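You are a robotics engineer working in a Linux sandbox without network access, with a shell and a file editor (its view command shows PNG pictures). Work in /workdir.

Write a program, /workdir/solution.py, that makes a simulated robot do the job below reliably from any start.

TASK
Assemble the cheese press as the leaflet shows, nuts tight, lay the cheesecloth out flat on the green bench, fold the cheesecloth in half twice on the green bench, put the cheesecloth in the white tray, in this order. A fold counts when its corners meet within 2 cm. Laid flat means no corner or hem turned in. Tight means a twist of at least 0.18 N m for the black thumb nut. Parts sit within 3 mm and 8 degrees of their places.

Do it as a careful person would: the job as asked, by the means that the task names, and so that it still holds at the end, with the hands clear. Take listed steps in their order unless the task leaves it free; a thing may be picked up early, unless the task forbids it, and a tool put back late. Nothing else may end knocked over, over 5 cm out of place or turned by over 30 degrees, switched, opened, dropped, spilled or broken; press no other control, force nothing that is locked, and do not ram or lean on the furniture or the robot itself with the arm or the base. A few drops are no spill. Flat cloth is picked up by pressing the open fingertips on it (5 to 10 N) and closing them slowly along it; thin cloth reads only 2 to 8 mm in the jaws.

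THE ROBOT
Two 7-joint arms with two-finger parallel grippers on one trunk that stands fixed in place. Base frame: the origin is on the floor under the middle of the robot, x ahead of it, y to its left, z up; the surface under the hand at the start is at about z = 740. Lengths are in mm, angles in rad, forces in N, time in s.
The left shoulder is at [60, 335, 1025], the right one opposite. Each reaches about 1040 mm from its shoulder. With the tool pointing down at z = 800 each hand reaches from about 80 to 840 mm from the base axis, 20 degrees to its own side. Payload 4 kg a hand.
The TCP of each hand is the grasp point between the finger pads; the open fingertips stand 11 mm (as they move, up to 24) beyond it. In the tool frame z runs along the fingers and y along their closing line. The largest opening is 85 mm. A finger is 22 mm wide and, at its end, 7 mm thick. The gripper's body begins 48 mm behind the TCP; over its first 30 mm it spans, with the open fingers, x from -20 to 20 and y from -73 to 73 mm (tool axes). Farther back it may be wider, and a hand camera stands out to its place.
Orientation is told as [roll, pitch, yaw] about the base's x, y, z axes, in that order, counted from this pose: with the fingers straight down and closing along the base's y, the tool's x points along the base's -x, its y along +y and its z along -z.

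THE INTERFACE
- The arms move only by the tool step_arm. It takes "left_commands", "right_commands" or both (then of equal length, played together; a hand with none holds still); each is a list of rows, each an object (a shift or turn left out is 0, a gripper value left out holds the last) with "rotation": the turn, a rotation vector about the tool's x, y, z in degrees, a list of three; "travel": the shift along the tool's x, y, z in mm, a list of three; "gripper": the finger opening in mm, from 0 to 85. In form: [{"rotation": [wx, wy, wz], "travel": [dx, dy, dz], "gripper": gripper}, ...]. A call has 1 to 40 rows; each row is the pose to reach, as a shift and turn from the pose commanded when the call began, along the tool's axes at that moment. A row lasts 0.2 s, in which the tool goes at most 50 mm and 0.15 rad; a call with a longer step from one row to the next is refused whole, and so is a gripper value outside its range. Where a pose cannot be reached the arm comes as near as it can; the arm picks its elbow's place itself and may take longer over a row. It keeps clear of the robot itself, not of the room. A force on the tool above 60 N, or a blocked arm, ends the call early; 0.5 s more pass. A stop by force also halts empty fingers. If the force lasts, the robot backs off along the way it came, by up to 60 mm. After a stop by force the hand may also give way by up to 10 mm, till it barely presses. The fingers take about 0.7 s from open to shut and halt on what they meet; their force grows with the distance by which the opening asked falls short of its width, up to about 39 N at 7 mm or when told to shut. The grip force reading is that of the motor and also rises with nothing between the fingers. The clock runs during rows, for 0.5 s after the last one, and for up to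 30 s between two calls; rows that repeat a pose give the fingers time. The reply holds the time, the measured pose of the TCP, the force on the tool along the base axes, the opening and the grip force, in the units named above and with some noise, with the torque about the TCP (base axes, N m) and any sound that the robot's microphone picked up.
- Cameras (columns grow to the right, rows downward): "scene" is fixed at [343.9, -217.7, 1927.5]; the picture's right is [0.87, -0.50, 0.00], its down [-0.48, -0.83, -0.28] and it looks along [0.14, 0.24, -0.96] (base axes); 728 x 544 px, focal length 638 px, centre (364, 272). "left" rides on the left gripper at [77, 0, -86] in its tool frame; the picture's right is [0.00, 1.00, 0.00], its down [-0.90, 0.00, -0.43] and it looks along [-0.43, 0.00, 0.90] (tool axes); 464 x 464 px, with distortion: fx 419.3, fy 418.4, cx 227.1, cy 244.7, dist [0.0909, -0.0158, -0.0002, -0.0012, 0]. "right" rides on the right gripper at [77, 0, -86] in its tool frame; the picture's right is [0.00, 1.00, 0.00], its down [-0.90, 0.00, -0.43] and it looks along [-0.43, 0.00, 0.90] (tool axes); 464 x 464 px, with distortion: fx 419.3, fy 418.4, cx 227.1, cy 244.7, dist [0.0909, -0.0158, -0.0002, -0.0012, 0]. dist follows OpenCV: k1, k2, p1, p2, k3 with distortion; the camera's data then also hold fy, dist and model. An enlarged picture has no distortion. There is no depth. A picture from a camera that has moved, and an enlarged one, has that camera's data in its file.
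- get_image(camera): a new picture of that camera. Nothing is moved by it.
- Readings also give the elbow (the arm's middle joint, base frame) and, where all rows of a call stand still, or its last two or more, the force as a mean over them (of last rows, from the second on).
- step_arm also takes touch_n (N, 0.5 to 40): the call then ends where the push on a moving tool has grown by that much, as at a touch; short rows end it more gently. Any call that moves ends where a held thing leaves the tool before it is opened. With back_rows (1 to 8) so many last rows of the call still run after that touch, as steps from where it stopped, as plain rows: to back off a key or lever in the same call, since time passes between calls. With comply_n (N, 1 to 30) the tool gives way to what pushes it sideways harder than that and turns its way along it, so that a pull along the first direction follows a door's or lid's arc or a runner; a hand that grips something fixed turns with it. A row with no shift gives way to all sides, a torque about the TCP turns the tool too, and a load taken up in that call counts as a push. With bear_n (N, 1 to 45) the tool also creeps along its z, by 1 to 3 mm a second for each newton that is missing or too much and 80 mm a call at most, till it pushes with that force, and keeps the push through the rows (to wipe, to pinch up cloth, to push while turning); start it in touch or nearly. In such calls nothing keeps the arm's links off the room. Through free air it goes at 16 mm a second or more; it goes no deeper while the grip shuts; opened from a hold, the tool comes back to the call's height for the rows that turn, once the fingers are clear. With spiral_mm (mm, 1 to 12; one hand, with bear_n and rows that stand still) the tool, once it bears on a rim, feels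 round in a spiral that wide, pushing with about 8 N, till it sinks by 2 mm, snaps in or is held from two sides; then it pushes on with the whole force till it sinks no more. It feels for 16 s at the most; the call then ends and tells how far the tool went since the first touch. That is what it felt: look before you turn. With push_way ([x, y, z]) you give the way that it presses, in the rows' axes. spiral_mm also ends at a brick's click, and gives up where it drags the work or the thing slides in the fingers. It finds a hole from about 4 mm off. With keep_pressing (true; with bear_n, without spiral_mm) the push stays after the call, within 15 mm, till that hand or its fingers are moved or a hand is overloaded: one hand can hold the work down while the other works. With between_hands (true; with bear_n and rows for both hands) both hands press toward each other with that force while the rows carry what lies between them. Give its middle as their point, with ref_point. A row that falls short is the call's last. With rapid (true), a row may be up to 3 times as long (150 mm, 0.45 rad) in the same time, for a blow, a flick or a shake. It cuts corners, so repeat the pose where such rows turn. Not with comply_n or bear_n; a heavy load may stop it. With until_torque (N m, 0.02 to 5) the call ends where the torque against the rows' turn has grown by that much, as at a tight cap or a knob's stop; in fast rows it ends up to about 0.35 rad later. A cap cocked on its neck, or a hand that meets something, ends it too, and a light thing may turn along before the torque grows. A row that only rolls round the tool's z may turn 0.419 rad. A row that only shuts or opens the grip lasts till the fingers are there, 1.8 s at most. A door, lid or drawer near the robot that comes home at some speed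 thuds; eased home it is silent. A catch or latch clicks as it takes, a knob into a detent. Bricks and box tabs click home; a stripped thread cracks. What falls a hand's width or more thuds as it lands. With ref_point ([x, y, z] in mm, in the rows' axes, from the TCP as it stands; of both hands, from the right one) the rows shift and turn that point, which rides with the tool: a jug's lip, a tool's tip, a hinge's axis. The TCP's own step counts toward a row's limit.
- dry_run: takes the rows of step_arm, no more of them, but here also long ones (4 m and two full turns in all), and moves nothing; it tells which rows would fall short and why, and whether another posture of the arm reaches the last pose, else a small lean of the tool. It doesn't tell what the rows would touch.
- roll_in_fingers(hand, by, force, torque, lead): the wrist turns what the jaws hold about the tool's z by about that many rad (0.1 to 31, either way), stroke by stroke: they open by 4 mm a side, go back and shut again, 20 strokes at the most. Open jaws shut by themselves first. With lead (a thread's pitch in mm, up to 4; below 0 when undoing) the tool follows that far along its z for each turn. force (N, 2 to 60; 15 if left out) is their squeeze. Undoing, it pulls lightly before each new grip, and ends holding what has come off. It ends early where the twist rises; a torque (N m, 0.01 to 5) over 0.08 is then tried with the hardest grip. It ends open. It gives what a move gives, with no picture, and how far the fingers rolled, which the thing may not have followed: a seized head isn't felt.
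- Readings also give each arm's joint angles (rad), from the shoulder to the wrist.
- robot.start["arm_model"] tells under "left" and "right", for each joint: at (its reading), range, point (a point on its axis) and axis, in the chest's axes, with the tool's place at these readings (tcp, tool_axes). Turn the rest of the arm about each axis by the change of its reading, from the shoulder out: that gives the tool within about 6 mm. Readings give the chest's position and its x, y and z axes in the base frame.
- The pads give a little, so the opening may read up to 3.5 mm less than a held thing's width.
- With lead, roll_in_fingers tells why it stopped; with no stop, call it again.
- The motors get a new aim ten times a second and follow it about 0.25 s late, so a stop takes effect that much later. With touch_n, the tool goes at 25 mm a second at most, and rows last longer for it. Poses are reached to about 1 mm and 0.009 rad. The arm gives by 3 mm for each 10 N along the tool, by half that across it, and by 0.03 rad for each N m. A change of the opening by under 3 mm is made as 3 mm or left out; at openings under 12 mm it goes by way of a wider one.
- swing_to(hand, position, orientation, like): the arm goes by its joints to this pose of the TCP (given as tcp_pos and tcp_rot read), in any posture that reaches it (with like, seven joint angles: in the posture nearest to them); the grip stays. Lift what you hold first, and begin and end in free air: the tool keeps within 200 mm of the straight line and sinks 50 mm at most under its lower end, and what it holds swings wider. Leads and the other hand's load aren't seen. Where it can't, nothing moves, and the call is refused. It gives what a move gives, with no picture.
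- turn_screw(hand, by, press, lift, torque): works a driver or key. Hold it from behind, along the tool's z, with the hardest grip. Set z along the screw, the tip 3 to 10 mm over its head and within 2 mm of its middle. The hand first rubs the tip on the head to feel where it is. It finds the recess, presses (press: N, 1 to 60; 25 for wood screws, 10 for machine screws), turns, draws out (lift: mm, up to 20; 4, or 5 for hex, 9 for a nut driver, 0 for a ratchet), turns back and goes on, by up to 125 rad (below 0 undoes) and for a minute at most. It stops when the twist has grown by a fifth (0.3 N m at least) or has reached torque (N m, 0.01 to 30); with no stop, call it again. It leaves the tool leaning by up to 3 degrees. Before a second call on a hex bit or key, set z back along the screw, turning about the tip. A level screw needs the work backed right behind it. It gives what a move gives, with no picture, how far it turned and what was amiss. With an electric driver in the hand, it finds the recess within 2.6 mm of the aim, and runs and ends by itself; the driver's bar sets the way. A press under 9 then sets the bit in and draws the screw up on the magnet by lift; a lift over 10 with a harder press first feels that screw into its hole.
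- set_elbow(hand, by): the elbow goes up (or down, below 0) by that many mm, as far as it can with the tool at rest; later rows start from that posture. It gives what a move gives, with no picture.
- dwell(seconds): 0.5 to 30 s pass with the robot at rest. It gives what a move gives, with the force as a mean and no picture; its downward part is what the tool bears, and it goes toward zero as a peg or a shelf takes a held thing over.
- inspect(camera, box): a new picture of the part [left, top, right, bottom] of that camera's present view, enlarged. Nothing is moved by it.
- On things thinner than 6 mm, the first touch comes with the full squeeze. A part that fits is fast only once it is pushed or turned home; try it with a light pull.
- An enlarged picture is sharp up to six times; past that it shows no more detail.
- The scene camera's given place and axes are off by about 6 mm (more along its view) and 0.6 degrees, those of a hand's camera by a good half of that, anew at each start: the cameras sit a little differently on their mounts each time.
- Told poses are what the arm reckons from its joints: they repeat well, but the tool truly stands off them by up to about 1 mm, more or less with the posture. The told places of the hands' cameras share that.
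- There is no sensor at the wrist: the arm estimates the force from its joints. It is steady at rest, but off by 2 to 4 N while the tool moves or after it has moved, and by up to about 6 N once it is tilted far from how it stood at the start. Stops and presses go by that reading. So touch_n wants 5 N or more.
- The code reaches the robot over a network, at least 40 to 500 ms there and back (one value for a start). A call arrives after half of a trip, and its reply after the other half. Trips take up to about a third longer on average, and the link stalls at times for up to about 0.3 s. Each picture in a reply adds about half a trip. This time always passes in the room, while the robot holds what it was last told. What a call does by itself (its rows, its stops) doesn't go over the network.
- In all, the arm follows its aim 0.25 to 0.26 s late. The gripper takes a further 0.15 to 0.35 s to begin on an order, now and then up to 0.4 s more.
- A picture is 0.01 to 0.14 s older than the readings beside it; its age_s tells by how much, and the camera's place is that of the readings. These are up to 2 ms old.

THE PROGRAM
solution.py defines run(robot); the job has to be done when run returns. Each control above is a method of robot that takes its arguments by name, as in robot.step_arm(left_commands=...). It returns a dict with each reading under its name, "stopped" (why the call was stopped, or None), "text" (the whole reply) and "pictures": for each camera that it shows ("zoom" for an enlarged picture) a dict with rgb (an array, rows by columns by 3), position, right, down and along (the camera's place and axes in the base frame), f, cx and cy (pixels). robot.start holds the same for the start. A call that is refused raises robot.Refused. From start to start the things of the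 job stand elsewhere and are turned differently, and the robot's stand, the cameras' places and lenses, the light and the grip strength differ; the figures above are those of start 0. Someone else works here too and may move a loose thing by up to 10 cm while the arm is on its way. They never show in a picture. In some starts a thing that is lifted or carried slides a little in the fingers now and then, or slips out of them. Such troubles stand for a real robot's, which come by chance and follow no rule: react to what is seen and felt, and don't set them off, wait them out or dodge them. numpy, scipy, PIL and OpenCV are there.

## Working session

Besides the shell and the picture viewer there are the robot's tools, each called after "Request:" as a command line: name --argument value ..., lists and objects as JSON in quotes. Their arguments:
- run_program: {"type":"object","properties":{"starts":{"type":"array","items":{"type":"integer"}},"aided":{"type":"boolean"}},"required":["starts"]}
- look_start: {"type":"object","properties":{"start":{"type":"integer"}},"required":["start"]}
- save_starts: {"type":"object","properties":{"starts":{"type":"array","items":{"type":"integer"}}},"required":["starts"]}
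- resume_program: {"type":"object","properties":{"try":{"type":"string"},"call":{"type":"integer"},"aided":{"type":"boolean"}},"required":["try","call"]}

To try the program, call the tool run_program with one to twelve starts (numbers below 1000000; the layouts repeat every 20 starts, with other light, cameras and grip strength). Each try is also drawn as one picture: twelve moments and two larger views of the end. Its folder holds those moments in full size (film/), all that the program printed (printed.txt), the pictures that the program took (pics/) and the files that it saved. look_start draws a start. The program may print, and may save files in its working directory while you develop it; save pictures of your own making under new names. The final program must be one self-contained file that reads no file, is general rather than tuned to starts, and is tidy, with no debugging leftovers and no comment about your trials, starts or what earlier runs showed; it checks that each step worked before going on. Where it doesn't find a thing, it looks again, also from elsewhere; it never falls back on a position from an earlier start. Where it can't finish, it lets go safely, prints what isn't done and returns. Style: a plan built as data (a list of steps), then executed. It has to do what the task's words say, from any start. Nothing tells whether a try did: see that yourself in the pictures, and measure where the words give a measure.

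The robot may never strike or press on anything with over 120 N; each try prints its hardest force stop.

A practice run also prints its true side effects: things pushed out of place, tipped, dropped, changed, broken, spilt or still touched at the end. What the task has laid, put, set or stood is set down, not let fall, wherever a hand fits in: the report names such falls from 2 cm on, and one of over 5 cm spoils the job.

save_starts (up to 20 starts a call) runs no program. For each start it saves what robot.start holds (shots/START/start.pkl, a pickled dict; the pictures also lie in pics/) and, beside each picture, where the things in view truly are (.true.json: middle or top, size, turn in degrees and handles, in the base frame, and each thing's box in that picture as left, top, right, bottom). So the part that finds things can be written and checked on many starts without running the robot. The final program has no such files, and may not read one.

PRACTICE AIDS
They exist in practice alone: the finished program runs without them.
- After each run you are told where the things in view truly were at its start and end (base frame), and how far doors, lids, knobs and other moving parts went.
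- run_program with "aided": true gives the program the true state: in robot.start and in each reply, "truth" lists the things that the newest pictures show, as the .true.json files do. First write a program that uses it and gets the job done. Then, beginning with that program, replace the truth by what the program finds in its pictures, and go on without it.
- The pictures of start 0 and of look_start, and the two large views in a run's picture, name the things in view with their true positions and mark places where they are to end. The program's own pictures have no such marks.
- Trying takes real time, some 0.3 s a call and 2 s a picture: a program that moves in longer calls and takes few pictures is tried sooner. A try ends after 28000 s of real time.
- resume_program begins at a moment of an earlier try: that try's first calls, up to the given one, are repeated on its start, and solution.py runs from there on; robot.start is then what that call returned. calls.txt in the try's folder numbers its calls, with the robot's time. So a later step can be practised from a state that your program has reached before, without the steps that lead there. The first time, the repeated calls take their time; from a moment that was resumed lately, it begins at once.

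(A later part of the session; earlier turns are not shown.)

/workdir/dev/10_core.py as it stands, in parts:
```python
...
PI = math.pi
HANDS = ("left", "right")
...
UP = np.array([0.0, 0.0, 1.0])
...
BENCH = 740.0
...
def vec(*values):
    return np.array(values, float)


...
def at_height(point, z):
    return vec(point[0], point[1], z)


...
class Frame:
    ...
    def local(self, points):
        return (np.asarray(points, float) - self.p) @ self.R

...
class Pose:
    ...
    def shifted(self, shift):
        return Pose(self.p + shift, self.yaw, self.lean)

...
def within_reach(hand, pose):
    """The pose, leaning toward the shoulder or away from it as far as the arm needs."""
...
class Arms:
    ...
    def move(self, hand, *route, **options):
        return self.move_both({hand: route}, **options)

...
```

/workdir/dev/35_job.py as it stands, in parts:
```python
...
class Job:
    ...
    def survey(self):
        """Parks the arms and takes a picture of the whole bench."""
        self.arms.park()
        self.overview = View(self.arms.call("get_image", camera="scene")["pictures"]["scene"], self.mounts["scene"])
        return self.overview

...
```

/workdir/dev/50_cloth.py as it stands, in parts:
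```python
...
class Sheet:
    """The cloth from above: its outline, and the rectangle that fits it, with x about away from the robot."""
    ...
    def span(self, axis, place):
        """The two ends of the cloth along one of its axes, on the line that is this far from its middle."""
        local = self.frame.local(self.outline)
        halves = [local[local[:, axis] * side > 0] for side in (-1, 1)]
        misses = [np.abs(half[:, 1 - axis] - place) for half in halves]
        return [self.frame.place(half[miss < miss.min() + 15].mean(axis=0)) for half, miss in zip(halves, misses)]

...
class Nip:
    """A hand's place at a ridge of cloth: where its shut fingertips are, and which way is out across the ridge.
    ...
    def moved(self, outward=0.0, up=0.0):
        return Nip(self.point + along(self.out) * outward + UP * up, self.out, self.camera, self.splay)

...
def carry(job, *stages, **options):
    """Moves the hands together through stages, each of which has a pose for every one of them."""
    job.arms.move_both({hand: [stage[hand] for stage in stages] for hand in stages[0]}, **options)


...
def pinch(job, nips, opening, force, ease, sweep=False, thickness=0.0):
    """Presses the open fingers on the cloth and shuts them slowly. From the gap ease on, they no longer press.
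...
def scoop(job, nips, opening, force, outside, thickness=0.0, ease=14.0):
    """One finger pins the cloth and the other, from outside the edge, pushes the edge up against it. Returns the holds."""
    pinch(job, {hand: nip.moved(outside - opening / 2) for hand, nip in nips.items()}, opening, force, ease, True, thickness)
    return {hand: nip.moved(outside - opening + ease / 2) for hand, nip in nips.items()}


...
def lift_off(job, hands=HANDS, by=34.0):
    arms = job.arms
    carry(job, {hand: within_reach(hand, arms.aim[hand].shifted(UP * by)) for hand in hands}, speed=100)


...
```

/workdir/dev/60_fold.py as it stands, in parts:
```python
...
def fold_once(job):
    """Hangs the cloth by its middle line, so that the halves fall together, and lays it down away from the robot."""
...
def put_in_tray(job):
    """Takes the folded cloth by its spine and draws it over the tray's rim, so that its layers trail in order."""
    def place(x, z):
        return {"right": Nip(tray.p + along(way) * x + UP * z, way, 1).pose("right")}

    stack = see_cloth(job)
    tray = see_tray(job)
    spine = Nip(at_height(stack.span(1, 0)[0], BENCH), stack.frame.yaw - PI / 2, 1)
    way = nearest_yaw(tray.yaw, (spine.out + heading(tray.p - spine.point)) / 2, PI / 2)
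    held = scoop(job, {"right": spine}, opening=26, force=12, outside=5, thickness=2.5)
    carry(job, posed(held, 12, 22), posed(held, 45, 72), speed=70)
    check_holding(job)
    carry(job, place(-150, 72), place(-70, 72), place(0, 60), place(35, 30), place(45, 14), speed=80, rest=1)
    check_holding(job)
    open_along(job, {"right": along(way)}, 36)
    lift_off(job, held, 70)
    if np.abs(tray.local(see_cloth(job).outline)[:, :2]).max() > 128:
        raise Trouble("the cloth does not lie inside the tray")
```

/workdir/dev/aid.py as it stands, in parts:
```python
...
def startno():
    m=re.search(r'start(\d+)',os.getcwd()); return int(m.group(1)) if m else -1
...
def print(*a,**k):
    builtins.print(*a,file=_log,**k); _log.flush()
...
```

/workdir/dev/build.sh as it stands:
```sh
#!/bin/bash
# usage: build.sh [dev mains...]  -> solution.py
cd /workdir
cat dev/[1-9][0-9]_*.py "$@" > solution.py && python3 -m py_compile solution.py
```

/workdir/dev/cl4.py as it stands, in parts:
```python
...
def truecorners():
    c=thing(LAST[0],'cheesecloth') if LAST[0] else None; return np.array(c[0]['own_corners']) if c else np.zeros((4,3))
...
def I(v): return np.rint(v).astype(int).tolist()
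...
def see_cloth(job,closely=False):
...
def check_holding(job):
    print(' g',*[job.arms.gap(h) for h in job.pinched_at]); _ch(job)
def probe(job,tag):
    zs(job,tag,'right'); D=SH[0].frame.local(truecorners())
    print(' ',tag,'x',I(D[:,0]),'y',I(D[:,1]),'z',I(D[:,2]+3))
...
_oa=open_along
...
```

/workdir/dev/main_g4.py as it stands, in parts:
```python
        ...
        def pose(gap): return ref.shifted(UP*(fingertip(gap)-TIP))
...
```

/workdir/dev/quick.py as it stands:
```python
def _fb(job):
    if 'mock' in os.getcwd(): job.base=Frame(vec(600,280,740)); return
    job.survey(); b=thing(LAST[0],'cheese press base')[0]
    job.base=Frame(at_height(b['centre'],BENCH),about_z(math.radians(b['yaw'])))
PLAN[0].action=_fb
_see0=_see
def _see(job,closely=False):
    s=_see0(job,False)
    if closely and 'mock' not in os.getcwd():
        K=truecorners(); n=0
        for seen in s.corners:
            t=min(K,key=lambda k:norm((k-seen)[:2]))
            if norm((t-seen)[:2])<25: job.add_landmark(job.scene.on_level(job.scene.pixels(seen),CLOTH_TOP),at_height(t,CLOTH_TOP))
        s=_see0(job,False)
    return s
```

```bash
cd /workdir; cat dev/main_g4.py; sed -n 95,175p dev/flip_60_fold.txt; for r in 050 051 052; do for d in $(ls -d runs/${r}_* | sort -V); do echo "## $(basename $d) $(tail -12 $d/log.txt | cut -c1-120 | tr '\n' ';' | sed 's/, /,/g; s/  */ /g' | cut -c1-520)"; done; done | tail -14
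```

```text
N=startno()
def fold_again(job,opening=48,force=8,inset=16,h=0,h2=None,reopen=0,low=1.5,e=0,first=False,hemop=48,hemf=6,cycle=False,push=20):
    arms=job.arms; shift=0
    def nip(h,x,y,z,splay): return Nip(m.place(vec(x,y,z)),m.yaw,SIDE[h],splay)
    def line(x,z,r=0,e=e):
        return posed({'left':nip('left',x,59,z,0.1),'right':nip('right',x-e*r,-59+extra,z-e*(1-r),0.1*(extra>4))},roll=-0.55*r)
    def gather(hand,ref,wide):
        def pose(gap): return ref.shifted(UP*(fingertip(gap)-TIP))
        arms.move(hand,pose(wide),speed=60,rest=1); probe(job,'low')
        gaps=[*np.linspace(wide,14,math.ceil((wide-14)/7)+1)[1:],14,0,0,0,0]
        arms.play({hand:[pose(g+4) for g in gaps]},gaps)
    def hem_at():
        view=job.look('right'); px=np.concatenate([np.zeros((0,2)),*contours_of(close_cloth_mask(view))])
        L=m.local(view.on_level(px[view.shows(px,3)],CLOTH_TOP))
        ys=[L[(np.abs(L[:,0]*s-36)<8),1].min(initial=0) for s in(-1,1)]; print(' hem',I(ys)); return np.mean(ys) if max(ys)<-20 else -73
    strip=see_cloth(job,closely=True); extra=0
    hem=strip.frame.local(strip.span(0,0)[0])[0]
    m=Frame(at_height(strip.frame.place(vec(hem+inset+57,0,0)),BENCH+2),about_z(strip.frame.yaw-PI/2))
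    P={'left':nip('left',0,57,0,0.1),'right':nip('right',0,-57,0,0)}
    if cycle:
        T={k:P[k].opened(k,84) for k in HANDS}; press_at(job,T,84,force)
        gaps=[78,72,66,60,54,48,42,36,34,34,40,46,52,58,64,70,76,82,84,84,84]
        arms.play({k:[P[k].opened(k,(g+gaps[max(0,i-2)])/2).shifted(arms.aim[k].p-T[k].p) for i,g in enumerate(gaps)] for k in HANDS},gaps,bear_n=force)
        lift_off(job,HANDS,25); probe(job,'open')
    if first:
        come_over(job,posed(P),hemop); y0=hem_at()
        pinch(job,{'left':P['left']},opening,force,14); keep=job.pinched_at
        arms.move('left',nip('left',0,57,h+2,0.1+h/300).pose('left'),speed=70,rest=1)
        if h2 is not None: arms.move('left',nip('left',0,57,h2,0.1+h/300).pose('left'),speed=70,rest=1)
        probe(job,'open'); shift=float(np.clip(hem_at()-y0,-8,24))
        R=nip('right',0,-57+shift,0,0.1*(shift>8))
        if hemf: pinch(job,{'right':R},hemop,hemf,14); job.pinched_at.update(keep)
        else: gather('right',R.moved(up=3).pose('right'),hemop); job.pinched_at['right']=arms.aim['right']
        extra=max(0,118-math.hypot(116-shift,(h if h2 is None else h2)-e)-2); print(' shift',round(shift),'extra',round(extra))
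    else:
        pinch(job,P,opening,force,14)
        ref=arms.aim['right'].shifted(UP*low)
        if reopen:
            carry(job,{k:arms.aim[k].shifted(UP*max(h,3)) for k in HANDS},speed=60)
            arms.play({'right':[arms.aim['right']]*4},[14,reopen,reopen,reopen]); gather('right',ref,reopen)
    check_holding(job)
    hang,end=164-opening/2,50
    carry(job,line(0,max(30+e,h2 or h)),speed=100,rest=1); probe(job,'tent')
    carry(job,line(0,hang+49),line(end-hang-75,hang+51),speed=130,rest=2)
    check_holding(job); probe(job,'hang')
    carry(job,line(end-hang-75,hang-2),line(end-hang-15,hang-25),line(end-45,40+e*.3,0.7),line(end-12,13,1),line(end,9,1),speed=120,rest=1)
    ahead,aims=m.R[:,0],job.arms.aim
    _oa(job,dict.fromkeys(HANDS,ahead+UP*0.52),30)
    carry(job,*({h:within_reach(h,aims[h].shifted(s)) for h in HANDS} for s in (ahead*(push+e/2),ahead*(push+e/2+10)+UP*30)),speed=100)
    see_cloth(job)
VAR={24:{'first':True,'h':25,'e':5},28:{'first':True,'h':50,'hemop':60,'e':18},21:{'first':True,'h':80,'h2':45,'hemop':64,'hemf':0,'e':18},
29:{'first':True,'opening':72,'h':6,'e':-8},44:{'cycle':True},48:{'reopen':50,'h':32,'low':7,'e':24},49:{'force':4}}
A=VAR.get(N,{}); print('V',A)
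def f1(job):
    try: fold_once(job)
    except Spoilt as t: print('F1 SPOILT',t)
PLAN[10].action=f1
PLAN[11].action=lambda job:fold_again(job,**A)
for s in PLAN[9:]: s.tries=1
PLAN[9].tries=3
if 'mock' in os.getcwd():
    Sheet.measures=lambda *a:True; Sheet.lies_flat=True; Sheet.corner_gap=lambda *a:0
    PLAN[8].action=lambda job:job.survey()
PLAN=PLAN[:1]+PLAN[8:12]+PLAN[13:]
                 for shift in (ahead * 14, ahead * 24 + UP * 30)), speed=100)


def end_nips(far, near, out):
    """The places for both hands at the end of the strip that has these corners."""
    inward = unit(near - far)
    return {"left": Nip(at_height(far + inward * 18, BENCH), out, -1, 0.2),
            "right": Nip(at_height(near - inward * 16, BENCH), out, -1, -0.28)}


def sight_end(job, lane, far, near):
    """The corners of the strip's free end as the left hand's camera shows them, if that is about where they should be."""
    view = job.look("left")
    outline = cloth_outline(view, least=0.01)
    shape, tool = view.blockers[0]
    outline = outline[view.shows(view.pixels(outline), 3) & ~shape.hides(tool.local(outline), tool.local(view.camera.p))]
    local = Frame(far, about_z(heading(far - near))).local(outline)
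    end = np.abs(local[:, 1] - 10) < 36
    if end.sum() < 40:
        return far, near
    corner = np.flatnonzero(end)[np.argmax((local[:, 0] + local[:, 1])[end])]
    edge = end & (np.abs(local[:, 0] - local[corner, 0] + 70) < 60) & (local[:, 1] > local[corner, 1] - 22)
    slope = np.polyfit(local[edge, 0], local[edge, 1], 1)[0] if edge.sum() > 40 else 0.0
    return outline[corner], outline[corner] + about_z(np.clip(slope, -0.12, 0.12)) @ (near - far)


def fold_again(job, flap=30, wipe="w", roll=0.5, drag=40, gap=46):
    """Takes the strip's left end, lays the strip down the other way up, and brings that end back onto the free one.

    So the ridge that the fingers have pinched ends upright, and can be wiped flat.
    """
    def line(y, z):
        return end_nips(*(lane.place(vec(x, y, 0)) for x in (width / 2, -width / 2)), lane.yaw + PI / 2), z

    def at(y, z, roll=0.0):
        return posed(line(y, z)[0], up=z, roll=roll)

    sheet = see_cloth(job)
    width, length = sheet.size
    lane = find_lane(job, 90, 90, 112, STACK_SPOT)
    _, far, near, _ = sheet.corners
    held = scoop(job, end_nips(far, near, sheet.frame.yaw + PI / 2), 44, force=14, outside=5, thickness=1.0)
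    hang, end = length - 34, length / 4
    carry(job, posed(held, up=20), posed(held, -10, 150), at(end + drag - 15, hang + 28), speed=170, rest=2)
    check_holding(job)
    carry(job, at(end + drag - 15, hang + 5), at(end + drag - hang + 55, 55), at(end - hang + 14, 46), speed=150)
    probe(job, "laid")
    carry(job, at(end - hang + 45, 60), at(-end - 20, 0.36 * hang), at(-end + 35, 0.36 * hang), at(end - 80, 52), speed=110, rest=1)
    check_holding(job)
    corners = [lane.place(vec(x, end, 3)) for x in (width / 2, -width / 2)]
    for back, up, lean in ((flap + 16, 26, 0.6 * roll), (flap, 8, roll)):
        corners = sight_end(job, lane, *corners)
        goals = {hand: nip.moved(-flap) for hand, nip in end_nips(*corners, heading(corners[0] - corners[1]) + PI / 2).items()}
        carry(job, posed(goals, flap - back, up, lean), speed=60, rest=1)
    probe(job, "over")
    open_along(job, {hand: along(nip.out) for hand, nip in goals.items()}, gap)
    lift_off(job)
    probe(job, "off")
    if wipe == "w":
        behind = {hand: nip.moved(-16) for hand, nip in goals.items()}
        carry(job, {hand: nip.moved(up=40).opened(hand, 0) for hand, nip in behind.items()}, grip=0, rest=3)
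        carry(job, *({hand: nip.moved(up=up).opened(hand, 0) for hand, nip in behind.items()} for up in (16, 10, 7)), speed=100)
        wipe_outward(job, behind, 0, 44)
    if wipe == "s":
        astride = {face: {hand: nip.moved(18 + face - 15) for hand, nip in goals.items()} for face in (8, -9)}
        carry(job, {hand: nip.moved(up=40).opened(hand, 30) for hand, nip in astride[8].items()}, grip=30, rest=2)
        carry(job, {hand: nip.moved(up=26).opened(hand, 30) for hand, nip in astride[8].items()}, speed=100, rest=1)
        carry(job, *({hand: nip.moved(up=up).opened(hand, 30) for hand, nip in astride[-9].items()} for up in (10, 7)), speed=60)
        wipe_outward(job, astride[-9], 30, 58)


def put_in_tray(job, opening=44, force=16, thickness=2.5, height=72):
    """Takes the folded cloth by its spine and draws it over the tray's rim, so that its layers trail in order."""
    def place(x, z):
        return {"right": Nip(tray.p + along(way) * x + UP * z, way, 1).pose("right")}

    sheet = see_cloth(job)
    tray = see_tray(job)
    spine = Nip(at_height(sheet.span(1, 0)[0], BENCH), sheet.frame.yaw - PI / 2, 1)
    way = nearest_yaw(tray.yaw, (spine.out + heading(tray.p - spine.point)) / 2, PI / 2)
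    held = scoop(job, {"right": spine}, opening, force, outside=5, thickness=thickness)
## 051_start74  far x [-46,-61,-62,-44] y [-152,155,147,-152] z [1,1,2,2]; held x [-46,-61,-66,-55] y [-152,154,143,-141] z [1,1,1,1]; g 1.6 2.3; hang x [14,14,-15,-12] y [-11,5,8,-3] z [14,8,35,35];F2 [153,162] SPREAD 54 x [15,16,-19,-12] y [-6,26,1,-21] z [1,7,1,5]; g 8.5 1.6; g 7.6 1.6; h x [50,38,-46,-42] y [0,36,-16,-20] z [1,1,35,34]; g 2.9 2.0; laid x [32,44,-42,-33] y [-50,-54,53,51] z [4,8,4,6]; !! swing_to was refused: it found no way there; nothing moved;TRAY [153,163] SPREAD 137 x [-13,-7,8,12] y [-59,-69,68,59] z [5,
## 051_start76  g 6.5; far x [-41,-41,-43,-38] y [-152,153,150,-154] z [1,1,1,1]; held x [-41,-41,-49,-50] y [-152,153,143,-143] z [1,1,1,1]; g 2.1 2.3; hang x [19,40,-29,-30] y [-29,20,16,-8] z [1,1,39,33];F2 [154,173] SPREAD 87 x [20,34,-29,-25] y [29,27,-18,-37] z [1,12,1,4]; g 7.3 2.1; g 2.9 2.1; h x [24,49,-34,-39] y [21,20,-20,-21] z [1,10,36,34]; g 2.9 2.1; laid x [9,25,-7,-27] y [-13,-46,47,11] z [5,4,13,5];TRAY [145,161] SPREAD 100 x [-4,-22,36,-10] y [-15,-47,33,29] z [5,5,8,5];
## 051_start94  #65 step_arm: stopped in row 4 (left hand): the held thing left the tool; mid x [-50,-56,-55,-55] y [-148,146,142,-145] z [1,1,2,2]; held x [-57,-58,-57,-67] y [-142,145,141,-129] z [1,1,2,1]; g 9.9 2.6; hang x [15,20,-14,-20] y [-9,5,8,-4] z [24,15,39,57];F2 [153,162] SPREAD 64 x [17,19,-23,-13] y [-10,31,2,-23] z [1,1,1,4]; g 3.2 1.9; g 3.2 1.9; h x [22,22,-27,-17] y [-3,17,-5,-9] z [34,8,47,55]; g 3.2 1.9; laid x [-20,34,4,-17] y [-21,-34,47,8] z [13,5,14,4];TRAY [158,160] SPREAD 88 x [-27,15,24,-12] y [-10,-47
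## 051_start173  far x [-51,-61,-37,-59] y [-161,149,157,-144] z [1,2,1,3]; mid x [-51,-61,-37,-59] y [-161,149,157,-144] z [1,2,1,3]; held x [-51,-62,-52,-61] y [-161,149,143,-141] z [1,2,2,1]; g 1.9 10.9; hang x [28,65,-49,-43] y [-36,40,-1,-3] z [1,1,64,62];F2 [161,160] SPREAD 164 x [26,90,-67,-50] y [16,30,-19,-27] z [1,7,1,10]; g 4.0 1.9; g 2.4 1.9; h x [27,80,-59,-49] y [-24,21,1,2] z [1,1,68,68]; g 2.4 1.9; laid x [-51,-60,71,39] y [-35,-62,52,44] z [38,17,11,4];TRAY [165,162] SPREAD 168 x [-28,-27,41,14] y [-51,-79,75,55] 
## 051_start213  g 4.7; far x [-48,-58,-58,-50] y [-156,152,149,-152] z [1,1,2,3]; held x [-48,-58,-63,-58] y [-156,152,143,-142] z [1,1,1,2]; g 1.9 2.5; hang x [16,6,-12,-10] y [-11,5,15,-8] z [10,10,35,29];F2 [156,161] SPREAD 36 x [14,6,-12,-9] y [12,12,-10,-15] z [1,1,1,2]; g 4.3 1.6; g 2.8 1.6; h x [11,30,-12,-28] y [-6,17,3,-14] z [4,7,37,29]; g 2.8 1.6; laid x [-7,-1,30,-22] y [-9,-27,27,9] z [16,12,6,4];TRAY [147,165] SPREAD 61 x [-8,-12,39,-19] y [-6,-26,8,24] z [12,10,8,5];
## 051_start233  far x [-52,-54,-60,-42] y [-158,154,150,-147] z [2,1,1,16]; mid x [-52,-55,-64,-47] y [-158,152,145,-145] z [2,1,1,14]; held x [-52,-55,-67,-52] y [-158,152,142,-139] z [1,1,1,14]; g 2.3 7.2; hang x [24,64,-42,-46] y [-35,35,5,-5] z [1,1,41,42];F2 [166,165] SPREAD 131 x [26,67,-48,-46] y [17,33,-17,-34] z [1,11,1,13]; g 4.3 2.0; g 3.2 2.0; h x [37,49,-37,-49] y [20,15,-5,-29] z [1,9,44,42]; g 3.2 1.6; laid x [-30,-24,38,17] y [-14,-64,32,46] z [8,5,11,13];TRAY [175,161] SPREAD 116 x [-31,-26,39,18] y [-13,-62,31,4
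## 051_start253 s1 w 315 K2 [-320,150,0] K3 [-313,-162,0]; g 1.9 1.9; g 1.9 1.9; g 1.9 1.9;F1 [155,317] miss [2,-3,-1] [0,0,-1]; g 2.4; far x [-27,-59,-58,-28] y [-163,148,145,-160] z [1,1,2,2]; #66 step_arm: stopped in row 1 (left hand): the held thing left the tool; mid x [-27,-59,-58,-28] y [-163,148,145,-160] z [1,1,2,2]; held x [-27,-59,-58,-28] y [-163,148,145,-160] z [1,1,2,2]; g 0.0 2.4;TROUBLE the left hand does not hold the cloth;
## 052_start74  far x [-46,-43,-41,-43] y [-138,135,126,-134] z [2,1,2,3]; far x [-15,-8,-5,-11] y [-131,130,122,-126] z [2,1,2,3]; held x [-23,-10,-12,-22] y [-115,126,107,-100] z [2,2,1,2]; g 3.6 2.3; hang x [-1,5,2,-5] y [-9,6,7,-3] z [66,60,82,85];F2 [161,158] SPREAD 25 x [-1,5,0,-3] y [9,11,-7,-12] z [1,2,3,1]; g 5.6 2.0; g 4.9 2.0; h x [21,32,-54,1] y [-6,4,12,-10] z [1,1,80,19]; g 4.9 1.6; laid x [-40,28,56,-43] y [-26,-50,50,25] z [14,6,12,5];TRAY [157,152] SPREAD 121 x [-39,34,50,-46] y [-29,-46,53,22] z [12,7,15,5];
## 052_start76  far x [2,-20,-20,8] y [-165,145,134,-163] z [1,1,2,2]; far x [51,27,28,57] y [-165,144,132,-164] z [1,1,2,2]; held x [53,28,29,41] y [-165,144,132,-143] z [1,1,2,1]; g 1.6 1.6; hang x [34,73,-58,-50] y [-56,51,2,2] z [1,1,42,42];F2 [162,162] SPREAD 199 x [17,113,-72,-58] y [4,56,-19,-41] z [1,6,1,10]; g 1.6 1.6; g 1.6 1.6; h x [40,79,-52,-67] y [30,38,-34,-35] z [1,1,39,45]; g 1.6 1.6; laid x [6,46,-10,-41] y [-39,-57,51,45] z [4,4,8,4];TRAY [152,170] SPREAD 141 x [-15,7,18,-10] y [-40,-75,50,65] z [5,4,10,5];
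## 052_start94  far x [-39,-39,-39,-36] y [-143,148,139,-142] z [1,1,2,4]; far x [-12,-13,-12,-9] y [-140,143,134,-139] z [1,1,2,4]; held x [-28,-22,-20,-34] y [-121,128,121,-106] z [2,1,2,4]; g 2.9 1.9; hang x [-7,8,8,-10] y [-17,16,16,-14] z [62,57,63,79]; !! swing_to was refused: it found no way there; nothing moved;F2 [164,153] SPREAD 46 x [6,3,4,-14] y [4,13,13,-29] z [1,1,2,1]; g 1.6 7.0; g 1.6 1.6; h x [43,26,-53,-16] y [-5,30,-7,-18] z [1,1,36,41]; g 1.6 0.6;TROUBLE the left hand does not hold the cloth;
## 052_start193 s1 w 316 K2 [-313,141,1] K3 [-296,-152,0]; g 1.5 1.9; g 1.5 1.5; g 1.5 1.9;F1 [156,316] miss [2,-6,-13] [-4,4,-1]; g 1.5; far x [-47,-49,-47,-43] y [-159,151,139,-146] z [1,2,2,13]; far x [-24,-32,-29,-18] y [-156,142,130,-143] z [1,2,2,13]; far x [2,-13,-9,9] y [-154,133,121,-140] z [1,2,2,13]; held x [3,-15,-13,10] y [-156,128,115,-142] z [1,2,2,13]; g 0.0 1.5;TROUBLE the left hand does not hold the cloth;
## 052_start213  far x [-23,-45,-40,-24] y [-163,142,146,-144] z [1,2,1,15]; far x [-2,-26,-21,-3] y [-164,141,146,-145] z [1,2,1,15]; held x [-1,-27,-23,-14] y [-164,139,143,-138] z [1,1,1,12]; g 1.9 2.5; hang x [29,15,-37,-7] y [-10,-2,21,-9] z [8,12,58,56];F2 [152,167] SPREAD 79 x [26,22,-40,-8] y [28,30,-14,-44] z [1,2,1,10]; g 6.8 2.5; g 2.5 2.5; h x [37,28,-43,-22] y [4,3,-2,-4] z [10,11,48,60]; g 2.5 2.5; laid x [-17,-15,15,16] y [-34,-27,39,22] z [7,5,9,9];TRAY [171,150] SPREAD 79 x [-26,-22,28,21] y [-27,-20,31,15] z [7,6
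## 052_start233  far x [-41,-11,-29,-40] y [-136,140,143,-129] z [1,1,1,2]; far x [-4,27,10,-3] y [-132,139,140,-124] z [1,1,1,2]; held x [-14,27,9,-16] y [-117,139,140,-100] z [1,1,1,1]; g 2.0 2.3; hang x [-14,24,6,-16] y [-7,9,4,-6] z [71,35,47,92];F2 [154,157] SPREAD 92 x [-14,27,6,-19] y [-9,32,26,-48] z [1,1,1,1]; g 4.0 10.1; g 2.9 9.5; h x [-13,24,6,-16] y [-4,4,4,-3] z [77,45,52,99]; g 2.9 7.6; laid x [11,-37,-7,33] y [11,-20,2,8] z [6,5,9,7];TRAY [173,162] SPREAD 73 x [7,-28,-7,27] y [13,-30,-1,18] z [6,5,12,8];
## 052_start253  far x [-51,-58,-44,-51] y [-142,133,133,-111] z [2,1,2,10]; far x [-36,-40,-25,-33] y [-127,119,120,-96] z [2,1,2,10]; held x [-53,-49,-35,-39] y [-97,102,106,-61] z [1,1,1,13]; g 3.6 2.9; hang x [-7,-5,9,3] y [-2,9,3,-10] z [84,80,80,120];F2 [155,165] SPREAD 44 x [3,-4,9,-8] y [6,10,12,-28] z [1,13,5,1]; g 3.6 1.9; g 3.6 1.9; h x [25,32,-59,2] y [-18,-7,46,-21] z [2,9,79,34]; g 3.6 1.9; laid x [-47,-47,96,-1] y [9,-7,-16,14] z [13,5,5,5];TRAY [163,137] SPREAD 145 x [-44,-37,90,-9] y [-18,-31,38,11] z [13,5,5,5];
```

```bash
cd /workdir; sed -i 's/place(0, 60), place(35, 30), place(45, 14)/place(15, 60), place(50, 30), place(62, 14)/' dev/60_fold.py
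cat > dev/main_h1.py <<'EOF'
N=startno()
def fold_again(job,bias=20,far='along',farop=48,roll=0.0,opening=50,outside=7,end=105):
    arms=job.arms
    strip=see_cloth(job,closely=True)
    c=strip.corners; F=strip.frame
    hem,spine=(F.local(p)[0] for p in strip.span(0,0))
    yh=np.mean([F.local(p)[1] for p in strip.span(1,hem+25)]); ys=np.mean([F.local(p)[1] for p in strip.span(1,spine-25)])
    print(' mid',I([hem,spine,yh,ys]),'true',I(F.local(truecorners()).mean(0)))
    def at(x,y,z=0): return at_height(F.place(vec(x,y,0)),BENCH+z)
    R=scoop(job,{'right':Nip(at(hem,yh+bias),F.yaw+PI,-1)},opening,14,outside,thickness=2,ease=18)['right']; keep=job.pinched_at
    xr=F.local(R.point)[0]
    if far=='along':
        rr,xl=0.15,spine-16
        arms.move('right',R.moved(up=5).pose('right',-rr),speed=60)
        pinch(job,{'left':Nip(at(xl,ys,2),F.yaw-PI/2,1,0.2)},farop,8,14)
    else:
        arms.move('right',R.moved(up=7).pose('right',-0.5),speed=60)
        Lh=scoop(job,{'left':Nip(at(spine,ys+bias),F.yaw,-1)},farop,14,outside if farop>40 else 5,thickness=2,ease=18 if farop>40 else 14)['left']
        rr,xl=0.33,F.local(Lh.point)[0]
    job.pinched_at.update(keep); check_holding(job)
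    def line(t,z,r=0.0):
        if far=='along':
            return {'left':Nip(at(xl+1,ys-t,z),F.yaw-PI/2,1,0.2).pose('left',-0.55*r),
                    'right':Nip(at(xr-1,ys-t+min(1,(1-r))*bias*(z<60)*(t==0)-(20-bias)*0.75*r,z+roll*r*11),F.yaw+PI,-1,-roll*r).pose('right',-rr)}
        return {'left':Nip(at(xl+1,ys-t+bias,z+roll*r*11),F.yaw,-1,roll*r).pose('left',-rr),
                'right':Nip(at(xr-1,ys-t+bias,z+roll*r*11),F.yaw+PI,-1,-roll*r).pose('right',-rr)}
    hang=140+bias*(0.5 if far=='along' else 1)
    carry(job,line(0,32),speed=100,rest=1); probe(job,'tent')
    carry(job,line(0,hang+49),line(end-hang-75,hang+51),speed=130,rest=2)
    check_holding(job); probe(job,'hang')
    carry(job,line(end-hang-75,hang-2),line(end-hang-15,hang-25),line(end-55,45,0.7),line(end-20,15,1),line(end,10,1),speed=120,rest=1)
    probe(job,'down')
    X,Y=F.R[:,0],F.R[:,1]; aims=arms.aim
    if far=='along':
        _oa(job,{'left':-Y+UP*0.52,'right':-X+UP*rr},38)
        carry(job,{'left':within_reach('left',aims['left'].shifted(-Y*14)),'right':aims['right'].shifted(UP*10)},
              {'left':within_reach('left',aims['left'].shifted(-Y*24+UP*36)),'right':within_reach('right',aims['right'].shifted(UP*42))},speed=100)
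    else:
        _oa(job,{'left':X+UP*rr,'right':-X+UP*rr},38); lift_off(job,HANDS,42)
    probe(job,'off')
    see_cloth(job)
VAR={18:{},19:{},22:{'bias':10,'roll':0.4},26:{'bias':0,'roll':0.8},32:{'far':'across','farop':50},73:{'far':'across','farop':50,'bias':0,'roll':0.55},25:{'far':'across','farop':28},24:{'far':'across'}}
A=VAR.get(N,{}); print('V',A)
def f1(job):
    try: fold_once(job)
    except Spoilt as t: print('F1 SPOILT',t)
PLAN[10].action=f1
PLAN[11].action=lambda job:fold_again(job,**A)
for s in PLAN[9:]: s.tries=1
PLAN[9].tries=3
if 'mock' in os.getcwd():
    Sheet.measures=lambda *a:True; Sheet.lies_flat=True; Sheet.corner_gap=lambda *a:0
    PLAN[8].action=lambda job:job.survey()
PLAN=PLAN[:1]+PLAN[8:12]+PLAN[13:]
EOF
dev/build.sh dev/aid.py dev/cl4.py dev/quick.py dev/main_h1.py; python3 dev/mock.py 24 | tail -5;  python3 dev/mock.py 18 | tail -5; cat dev/mock.py | head -60
```

```text
24 calls 102 Not done: put the cloth in the tray
18 calls 102 Not done: put the cloth in the tray
import pickle,json,glob,sys,os,runpy,copy,numpy as np
from scipy.spatial.transform import Rotation as Rt
FD=np.diag([-1.,1,-1])
class Robot:
    class Refused(Exception): pass
    def __init__(s,n):
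        s.start=pickle.load(open(f'/workdir/shots/{n}/start.pkl','rb'))
        T=json.load(open(sorted(glob.glob(f'/workdir/shots/{n}/pics/*scene*.true.json'))[0])); s.start['truth']=T if isinstance(T,list) else T['things']
        s.r={k:v for k,v in s.start.items() if k!='pictures'}; s.r['text']=''; s.r['stopped']=None; s.n=0
    def rep(s,**p): s.n+=1; return {**copy.deepcopy({k:v for k,v in s.r.items() if k!='arm_model'}),'pictures':p}
    def step_arm(s,**k):
        for h in('left','right'):
            R=k.get(h+'_commands')
            if not R: continue
            assert len(R)<=40
            p=np.array(s.r[h+'_tcp_pos']); M=Rt.from_euler('xyz',s.r[h+'_tcp_rot']).as_matrix()@FD; lt=np.zeros(3); lr=Rt.identity()
            for r in R:
                t=np.array(r['travel']); q=Rt.from_rotvec(np.radians(r['rotation']))
                if np.linalg.norm(t-lt)>50.01 or (q*lr.inv()).magnitude()>.4191 or np.linalg.norm((q*lr.inv()).as_rotvec()[:2])>.1501: print('LONG ROW',h,t-lt,(q*lr.inv()).magnitude())
                lt,lr=t,q
                if 'gripper' in r: assert 0<=r['gripper']<=85; s.r[h+'_finger_gap']=max(3,r['gripper'])
            s.r[h+'_tcp_pos']=(p+M@lt).tolist(); s.r[h+'_tcp_rot']=Rt.from_matrix(M@lr.as_matrix()@FD).as_euler('xyz').tolist(); s.j(h)
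        return s.rep()
    def j(s,h):
        sd=1 if h=='left' else -1; p=s.r[h+'_tcp_pos']; y=s.r[h+'_tcp_rot'][2]-np.pi-np.arctan2(p[1]-335*sd,p[0]-60)
        s.r[h+'_joint angles']=[0,.5,0,1.4,0,1.3,-sd*((y+np.pi)%(2*np.pi)-np.pi)]
    def swing_to(s,hand,position,orientation,like=None):
        s.r[hand+'_tcp_pos']=position; s.r[hand+'_tcp_rot']=orientation; s.j(hand); return s.rep()
    def get_image(s,camera): return s.rep(**{camera:s.start['pictures']['scene']})
    def inspect(s,camera,box): return s.rep(zoom=s.start['pictures'][camera])
    def __getattr__(s,n): return lambda **k:s.rep()
for a in sys.argv[1:]:
    d=f'/tmp/mock_start{a}'; os.system(f'rm -rf {d}; mkdir {d}'); os.chdir(d); R=Robot(2)
    runpy.run_path('/workdir/solution.py')['run'](R)
    L=open('log.txt').read().strip().split('\n') if os.path.exists('log.txt') else ['']
    print(a,'calls',R.n,L[-1][:100])
```

Request:
run_program --starts '[18,19,22,26,32,73,25]' --aided true

```text
start 18: the program ran to its end; ended at 268 s after 119 calls; force stops 0; side effects: none; picture: runs/071_start18/film.png
truly, at the start (base frame, mm): cheese press base middle [626.0, 271.0, 810.0], turned -68.0 degrees; cheese hoop middle [423.0, 442.0, 775.0], turned 85.0 degrees; wooden follower middle [430.0, 326.0, 784.0], turned 25.0 degrees; press bar middle [314.0, 368.0, 766.0], turned -87.0 degrees; black thumb nut middle [294.0, 229.0, 757.0], turned -166.0 degrees; black thumb nut middle [478.0, 220.0, 757.0], turned -41.0 degrees; cheesecloth middle [527.0, 39.0, 749.0], its own corners [[652.0, -75.0, 741.0], [677.0, 108.0, 741.0], [388.0, 136.0, 741.0], [402.0, -82.0, 741.0]], 59% lying open; green bench top [663.0, -120.0, 740.0], turned -90.0 degrees; cloth tray top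 [518.0, -263.0, 744.0], turned -105.0 degrees; white tray middle [518.0, -263.0, 755.0], turned -105.0 degrees; press parts board middle [386.0, 336.0, 748.0], turned -87.0 degrees
truly, at the end (base frame, mm): cheese press base middle [626.0, 271.0, 810.0], turned -68.0 degrees; cheese hoop middle [423.0, 442.0, 775.0], turned 85.0 degrees; wooden follower middle [430.0, 326.0, 784.0], turned 25.0 degrees; press bar middle [314.0, 368.0, 766.0], turned -87.0 degrees; black thumb nut middle [294.0, 229.0, 757.0], turned -166.0 degrees; black thumb nut middle [478.0, 220.0, 757.0], turned -41.0 degrees; cheesecloth middle [516.0, -306.0, 751.0], its own corners [[562.0, -211.0, 747.0], [553.0, -208.0, 768.0], [445.0, -213.0, 745.0], [452.0, -233.0, 745.0]], 30% lying open; green bench top [663.0, -120.0, 740.0], turned -90.0 degrees; cloth tray top [504.0, -310.0, 744.0], turned -105.0 degrees; brown shorts middle [661.0, -582.0, 772.0], its own corners (two of the hem, then the upper outer ends) [[618.0, -543.0, 741.0], [638.0, -649.0, 741.0], [666.0, -660.0, 763.0], [575.0, -550.0, 741.0]], the middle of its top edge [675.0, -662.0, 791.0], 21% lying open; press parts board middle [386.0, 336.0, 748.0], turned -87.0 degrees; white tray middle [504.0, -310.0, 755.0], turned -105.0 degrees

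start 19: the program ran to its end; ended at 300 s after 128 calls; force stops 0; side effects: none; picture: runs/071_start19/film.png
truly, at the start (base frame, mm): cheese press base middle [690.0, 213.0, 810.0], turned 25.0 degrees; cheese hoop middle [481.0, 359.0, 775.0], turned -89.0 degrees; wooden follower middle [469.0, 251.0, 784.0], turned 112.0 degrees; press bar middle [372.0, 307.0, 766.0], turned -89.0 degrees; black thumb nut middle [353.0, 156.0, 757.0], turned 155.0 degrees; black thumb nut middle [523.0, 130.0, 750.0], turned -137.0 degrees; cheesecloth middle [559.0, -65.0, 751.0], its own corners [[703.0, -154.0, 741.0], [705.0, 4.0, 741.0], [414.0, 25.0, 741.0], [436.0, -189.0, 741.0]], 57% lying open; green bench top [713.0, -170.0, 740.0], turned -90.0 degrees; cloth tray top [576.0, -362.0, 744.0], turned -113.0 degrees; press parts board middle [443.0, 273.0, 748.0], turned -89.0 degrees; white tray middle [576.0, -362.0, 755.0], turned -113.0 degrees
truly, at the end (base frame, mm): cheese press base middle [690.0, 213.0, 810.0], turned 25.0 degrees; cheese hoop middle [481.0, 359.0, 775.0], turned -89.0 degrees; wooden follower middle [469.0, 251.0, 784.0], turned 112.0 degrees; press bar middle [372.0, 307.0, 766.0], turned -89.0 degrees; black thumb nut middle [353.0, 156.0, 757.0], turned 155.0 degrees; black thumb nut middle [523.0, 130.0, 750.0], turned -137.0 degrees; cheesecloth middle [551.0, -392.0, 750.0], its own corners [[544.0, -275.0, 757.0], [688.0, -333.0, 755.0], [495.0, -285.0, 745.0], [465.0, -322.0, 745.0]], 36% lying open; green bench top [713.0, -170.0, 740.0], turned -90.0 degrees; cloth tray top [556.0, -405.0, 744.0], turned -112.0 degrees; white tray middle [556.0, -405.0, 755.0], turned -112.0 degrees;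 brown shorts middle [709.0, -637.0, 772.0], its own corners (two of the hem, then the upper outer ends) [[668.0, -604.0, 741.0], [688.0, -699.0, 741.0], [718.0, -712.0, 762.0], [621.0, -621.0, 741.0]], the middle of its top edge [727.0, -714.0, 790.0], 21% lying open; press parts board middle [443.0, 273.0, 748.0], turned -89.0 degrees

start 22: the program ran to its end; ended at 350 s after 146 calls; force stops 0; side effects: cloth tray was pushed out of place; picture: runs/071_start22/film.png
truly, at the start (base frame, mm): cheese press base middle [597.0, 275.0, 810.0], turned -96.0 degrees; cheese hoop middle [385.0, 418.0, 775.0], turned 34.0 degrees; wooden follower middle [393.0, 289.0, 784.0], turned -93.0 degrees; press bar middle [286.0, 355.0, 766.0], turned -93.0 degrees; black thumb nut middle [317.0, 185.0, 757.0], turned 146.0 degrees; black thumb nut middle [443.0, 214.0, 757.0], turned 1.0 degrees; cheesecloth middle [451.0, 38.0, 749.0], its own corners [[574.0, -84.0, 741.0], [598.0, 100.0, 741.0], [307.0, 129.0, 741.0], [328.0, -90.0, 741.0]], 57% lying open; green bench top [613.0, -120.0, 740.0], turned -90.0 degrees; cloth tray top [566.0, -282.0, 744.0], turned -106.0 degrees; press parts board middle [354.0, 316.0, 748.0], turned -93.0 degrees; white tray middle [566.0, -282.0, 755.0], turned -106.0 degrees
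truly, at the end (base frame, mm): cheese press base middle [597.0, 275.0, 810.0], turned -96.0 degrees; cheese hoop middle [385.0, 418.0, 775.0], turned 34.0 degrees; wooden follower middle [393.0, 289.0, 784.0], turned -93.0 degrees; press bar middle [286.0, 355.0, 766.0], turned -93.0 degrees; black thumb nut middle [317.0, 185.0, 757.0], turned 146.0 degrees; black thumb nut middle [443.0, 214.0, 757.0], turned 1.0 degrees; cheesecloth middle [553.0, -318.0, 752.0], its own corners [[693.0, -262.0, 745.0], [583.0, -219.0, 773.0], [501.0, -225.0, 753.0], [479.0, -227.0, 751.0]], 35% lying open; green bench top [613.0, -120.0, 740.0], turned -90.0 degrees; cloth tray top [553.0, -332.0, 744.0], turned -105.0 degrees; brown shorts middle [611.0, -582.0, 772.0], its own corners (two of the hem, then the upper outer ends) [[568.0, -543.0, 741.0], [588.0, -649.0, 741.0], [616.0, -661.0, 763.0], [525.0, -550.0, 741.0]], the middle of its top edge [625.0, -662.0, 791.0], 21% lying open; press parts board middle [354.0, 316.0, 748.0], turned -93.0 degrees; white tray middle [553.0, -332.0, 755.0], turned -105.0 degrees

start 26: the program ran to its end; ended at 315 s after 146 calls; force stops 0; side effects: cloth tray was pushed out of place; picture: runs/071_start26/film.png
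truly, at the start (base frame, mm): cheese press base middle [635.0, 329.0, 810.0], turned 163.0 degrees; cheese hoop middle [440.0, 410.0, 775.0], turned -90.0 degrees; wooden follower middle [440.0, 300.0, 784.0], turned -90.0 degrees; press bar middle [292.0, 408.0, 755.0], turned 90.0 degrees; black thumb nut middle [341.0, 179.0, 750.0], turned -99.0 degrees; black thumb nut middle [363.0, 243.0, 757.0], turned -157.0 degrees; cheesecloth middle [522.0, -5.0, 749.0], its own corners [[639.0, -109.0, 741.0], [669.0, 60.0, 741.0], [385.0, 95.0, 741.0], [389.0, -127.0, 741.0]], 57% lying open; green bench top [663.0, -120.0, 740.0], turned -90.0 degrees; cloth tray top [576.0, -262.0, 744.0], turned -93.0 degrees; white tray middle [576.0, -262.0, 755.0], turned -93.0 degrees; press parts board middle [400.0, 325.0, 748.0], turned -90.0 degrees
truly, at the end (base frame, mm): cheese press base middle [635.0, 329.0, 810.0], turned 163.0 degrees; cheese hoop middle [440.0, 410.0, 775.0], turned -90.0 degrees; wooden follower middle [440.0, 300.0, 784.0], turned -90.0 degrees; press bar middle [292.0, 408.0, 755.0], turned 90.0 degrees; black thumb nut middle [341.0, 179.0, 750.0], turned -99.0 degrees; black thumb nut middle [363.0, 243.0, 757.0], turned -157.0 degrees; cheesecloth middle [584.0, -323.0, 752.0], its own corners [[640.0, -219.0, 745.0], [684.0, -241.0, 756.0], [522.0, -229.0, 745.0], [474.0, -252.0, 753.0]], 34% lying open; green bench top [663.0, -120.0, 740.0], turned -90.0 degrees; cloth tray top [573.0, -331.0, 744.0], turned -94.0 degrees; brown shorts middle [661.0, -582.0, 772.0], its own corners (two of the hem, then the upper outer ends) [[618.0, -543.0, 741.0], [638.0, -650.0, 741.0], [666.0, -661.0, 763.0], [575.0, -550.0, 741.0]], the middle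 of its top edge [674.0, -662.0, 791.0], 21% lying open; press parts board middle [400.0, 325.0, 748.0], turned -90.0 degrees; white tray middle [573.0, -331.0, 755.0], turned -94.0 degrees

start 32: the program ran to its end; ended at 304 s after 128 calls; force stops 0; side effects: none; picture: runs/071_start32/film.png
truly, at the start (base frame, mm): cheese press base middle [630.0, 204.0, 810.0], turned -85.0 degrees; cheese hoop middle [436.0, 295.0, 775.0], turned -86.0 degrees; wooden follower middle [408.0, 177.0, 784.0], turned 0.0 degrees; press bar middle [303.0, 100.0, 756.0], turned 94.0 degrees; black thumb nut middle [488.0, 80.0, 757.0], turned 83.0 degrees; black thumb nut middle [500.0, 184.0, 757.0], turned -114.0 degrees; cheesecloth middle [525.0, -115.0, 750.0], its own corners [[632.0, -209.0, 741.0], [678.0, -65.0, 741.0], [391.0, -12.0, 741.0], [388.0, -231.0, 741.0]], 56% lying open; green bench top [663.0, -220.0, 740.0], turned -90.0 degrees; cloth tray top [598.0, -360.0, 744.0], turned -71.0 degrees; press parts board middle [402.0, 207.0, 748.0], turned -86.0 degrees; white tray middle [598.0, -360.0, 755.0], turned -71.0 degrees
truly, at the end (base frame, mm): cheese press base middle [630.0, 204.0, 810.0], turned -85.0 degrees; cheese hoop middle [436.0, 295.0, 775.0], turned -86.0 degrees; wooden follower middle [408.0, 177.0, 784.0], turned 0.0 degrees; press bar middle [303.0, 100.0, 756.0], turned 94.0 degrees; black thumb nut middle [488.0, 80.0, 757.0], turned 83.0 degrees; black thumb nut middle [500.0, 184.0, 757.0], turned -114.0 degrees; cheesecloth middle [608.0, -389.0, 751.0], its own corners [[550.0, -303.0, 775.0], [499.0, -367.0, 746.0], [505.0, -355.0, 745.0], [515.0, -387.0, 745.0]], 30% lying open; green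 bench top [663.0, -220.0, 740.0], turned -90.0 degrees; cloth tray top [618.0, -404.0, 744.0], turned -71.0 degrees; brown shorts middle [661.0, -682.0, 772.0], its own corners (two of the hem, then the upper outer ends) [[618.0, -643.0, 741.0], [638.0, -749.0, 741.0], [666.0, -760.0, 763.0], [575.0, -650.0, 741.0]], the middle of its top edge [675.0, -762.0, 791.0], 21% lying open; white tray middle [618.0, -404.0, 755.0], turned -71.0 degrees

start 73: the program ran to its end; ended at 270 s after 120 calls; force stops 0; side effects: none; picture: runs/071_start73/film.png
truly, at the start (base frame, mm): cheese press base middle [640.0, 304.0, 810.0], turned -148.0 degrees; cheese hoop middle [421.0, 391.0, 775.0], turned 24.0 degrees; wooden follower middle [395.0, 248.0, 784.0], turned 89.0 degrees; press bar middle [312.0, 312.0, 766.0], turned -88.0 degrees; black thumb nut middle [290.0, 170.0, 757.0], turned 18.0 degrees; black thumb nut middle [415.0, 147.0, 757.0], turned 173.0 degrees; cheesecloth middle [509.0, -70.0, 751.0], its own corners [[639.0, -145.0, 741.0], [651.0, 20.0, 741.0], [358.0, 10.0, 741.0], [401.0, -207.0, 741.0]], 59% lying open; green bench top [663.0, -170.0, 740.0], turned -90.0 degrees; cloth tray top [595.0, -349.0, 744.0], turned -102.0 degrees; press parts board middle [383.0, 280.0, 748.0], turned -88.0 degrees; white tray middle [595.0, -349.0, 755.0], turned -102.0 degrees
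truly, at the end (base frame, mm): cheese press base middle [640.0, 304.0, 810.0], turned -148.0 degrees; cheese hoop middle [421.0, 391.0, 775.0], turned 24.0 degrees; wooden follower middle [395.0, 248.0, 784.0], turned 89.0 degrees; press bar middle [312.0, 312.0, 766.0], turned -88.0 degrees; black thumb nut middle [290.0, 170.0, 757.0], turned 18.0 degrees; black thumb nut middle [415.0, 147.0, 757.0], turned 173.0 degrees; cheesecloth middle [588.0, -337.0, 754.0], its own corners [[562.0, -268.0, 745.0], [588.0, -231.0, 763.0], [545.0, -225.0, 746.0], [516.0, -294.0, 745.0]], 29% lying open; green bench top [663.0, -170.0, 740.0], turned -90.0 degrees; cloth tray top [595.0, -349.0, 744.0], turned -102.0 degrees; brown shorts middle [661.0, -632.0, 772.0], its own corners (two of the hem, then the upper outer ends) [[618.0, -593.0, 741.0], [638.0, -699.0, 741.0], [666.0, -710.0, 763.0], [575.0, -600.0, 741.0]], the middle of its top edge [675.0, -712.0, 791.0], 21% lying open; white tray middle [595.0, -349.0, 755.0], turned -102.0 degrees; press parts board middle [383.0, 280.0, 748.0], turned -88.0 degrees

start 25: the program ran to its end; ended at 292 s after 138 calls; force stops 0; side effects: none; picture: runs/071_start25/film.png
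truly, at the start (base frame, mm): cheese press base middle [585.0, 391.0, 810.0], turned 58.0 degrees; cheese hoop middle [376.0, 476.0, 775.0], turned -125.0 degrees; wooden follower middle [365.0, 340.0, 784.0], turned -63.0 degrees; press bar middle [250.0, 421.0, 755.0], turned 87.0 degrees; black thumb nut middle [412.0, 258.0, 757.0], turned -5.0 degrees; black thumb nut middle [280.0, 274.0, 758.0], turned 130.0 degrees; cheesecloth middle [446.0, 37.0, 751.0], its own corners [[536.0, -100.0, 741.0], [606.0, 76.0, 741.0], [325.0, 157.0, 741.0], [305.0, -64.0, 741.0]], 57% lying open; green bench top [613.0, -70.0, 740.0], turned -90.0 degrees; cloth tray top [532.0, -245.0, 744.0], turned -118.0 degrees; white tray middle [532.0, -245.0, 755.0], turned -118.0 degrees; press parts board middle [359.0, 368.0, 748.0], turned -90.0 degrees; cheese press leaflet middle [880.0, 5.0, 873.0], turned -87.0 degrees
truly, at the end (base frame, mm): cheese press base middle [585.0, 391.0, 810.0], turned 58.0 degrees; cheese hoop middle [376.0, 476.0, 775.0], turned -125.0 degrees; wooden follower middle [365.0, 340.0, 784.0], turned -63.0 degrees; press bar middle [250.0, 421.0, 755.0], turned 87.0 degrees; black thumb nut middle [412.0, 258.0, 757.0], turned -5.0 degrees; black thumb nut middle [280.0, 274.0, 758.0], turned 130.0 degrees; cheesecloth middle [577.0, -235.0, 753.0], its own corners [[664.0, -189.0, 795.0], [632.0, -141.0, 803.0], [507.0, -124.0, 745.0], [456.0, -212.0, 750.0]], 36% lying open; green bench top [613.0, -70.0, 740.0], turned -90.0 degrees; cloth tray top [552.0, -261.0, 744.0], turned -119.0 degrees; brown shorts middle [610.0, -537.0, 772.0], its own corners (two of the hem, then the upper outer ends) [[568.0, -508.0, 741.0], [588.0, -599.0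, 741.0], [618.0, -613.0, 761.0], [519.0, -515.0, 741.0]], the middle of its top edge [627.0, -615.0, 790.0], 21% lying open; press parts board middle [359.0, 368.0, 748.0], turned -90.0 degrees
```

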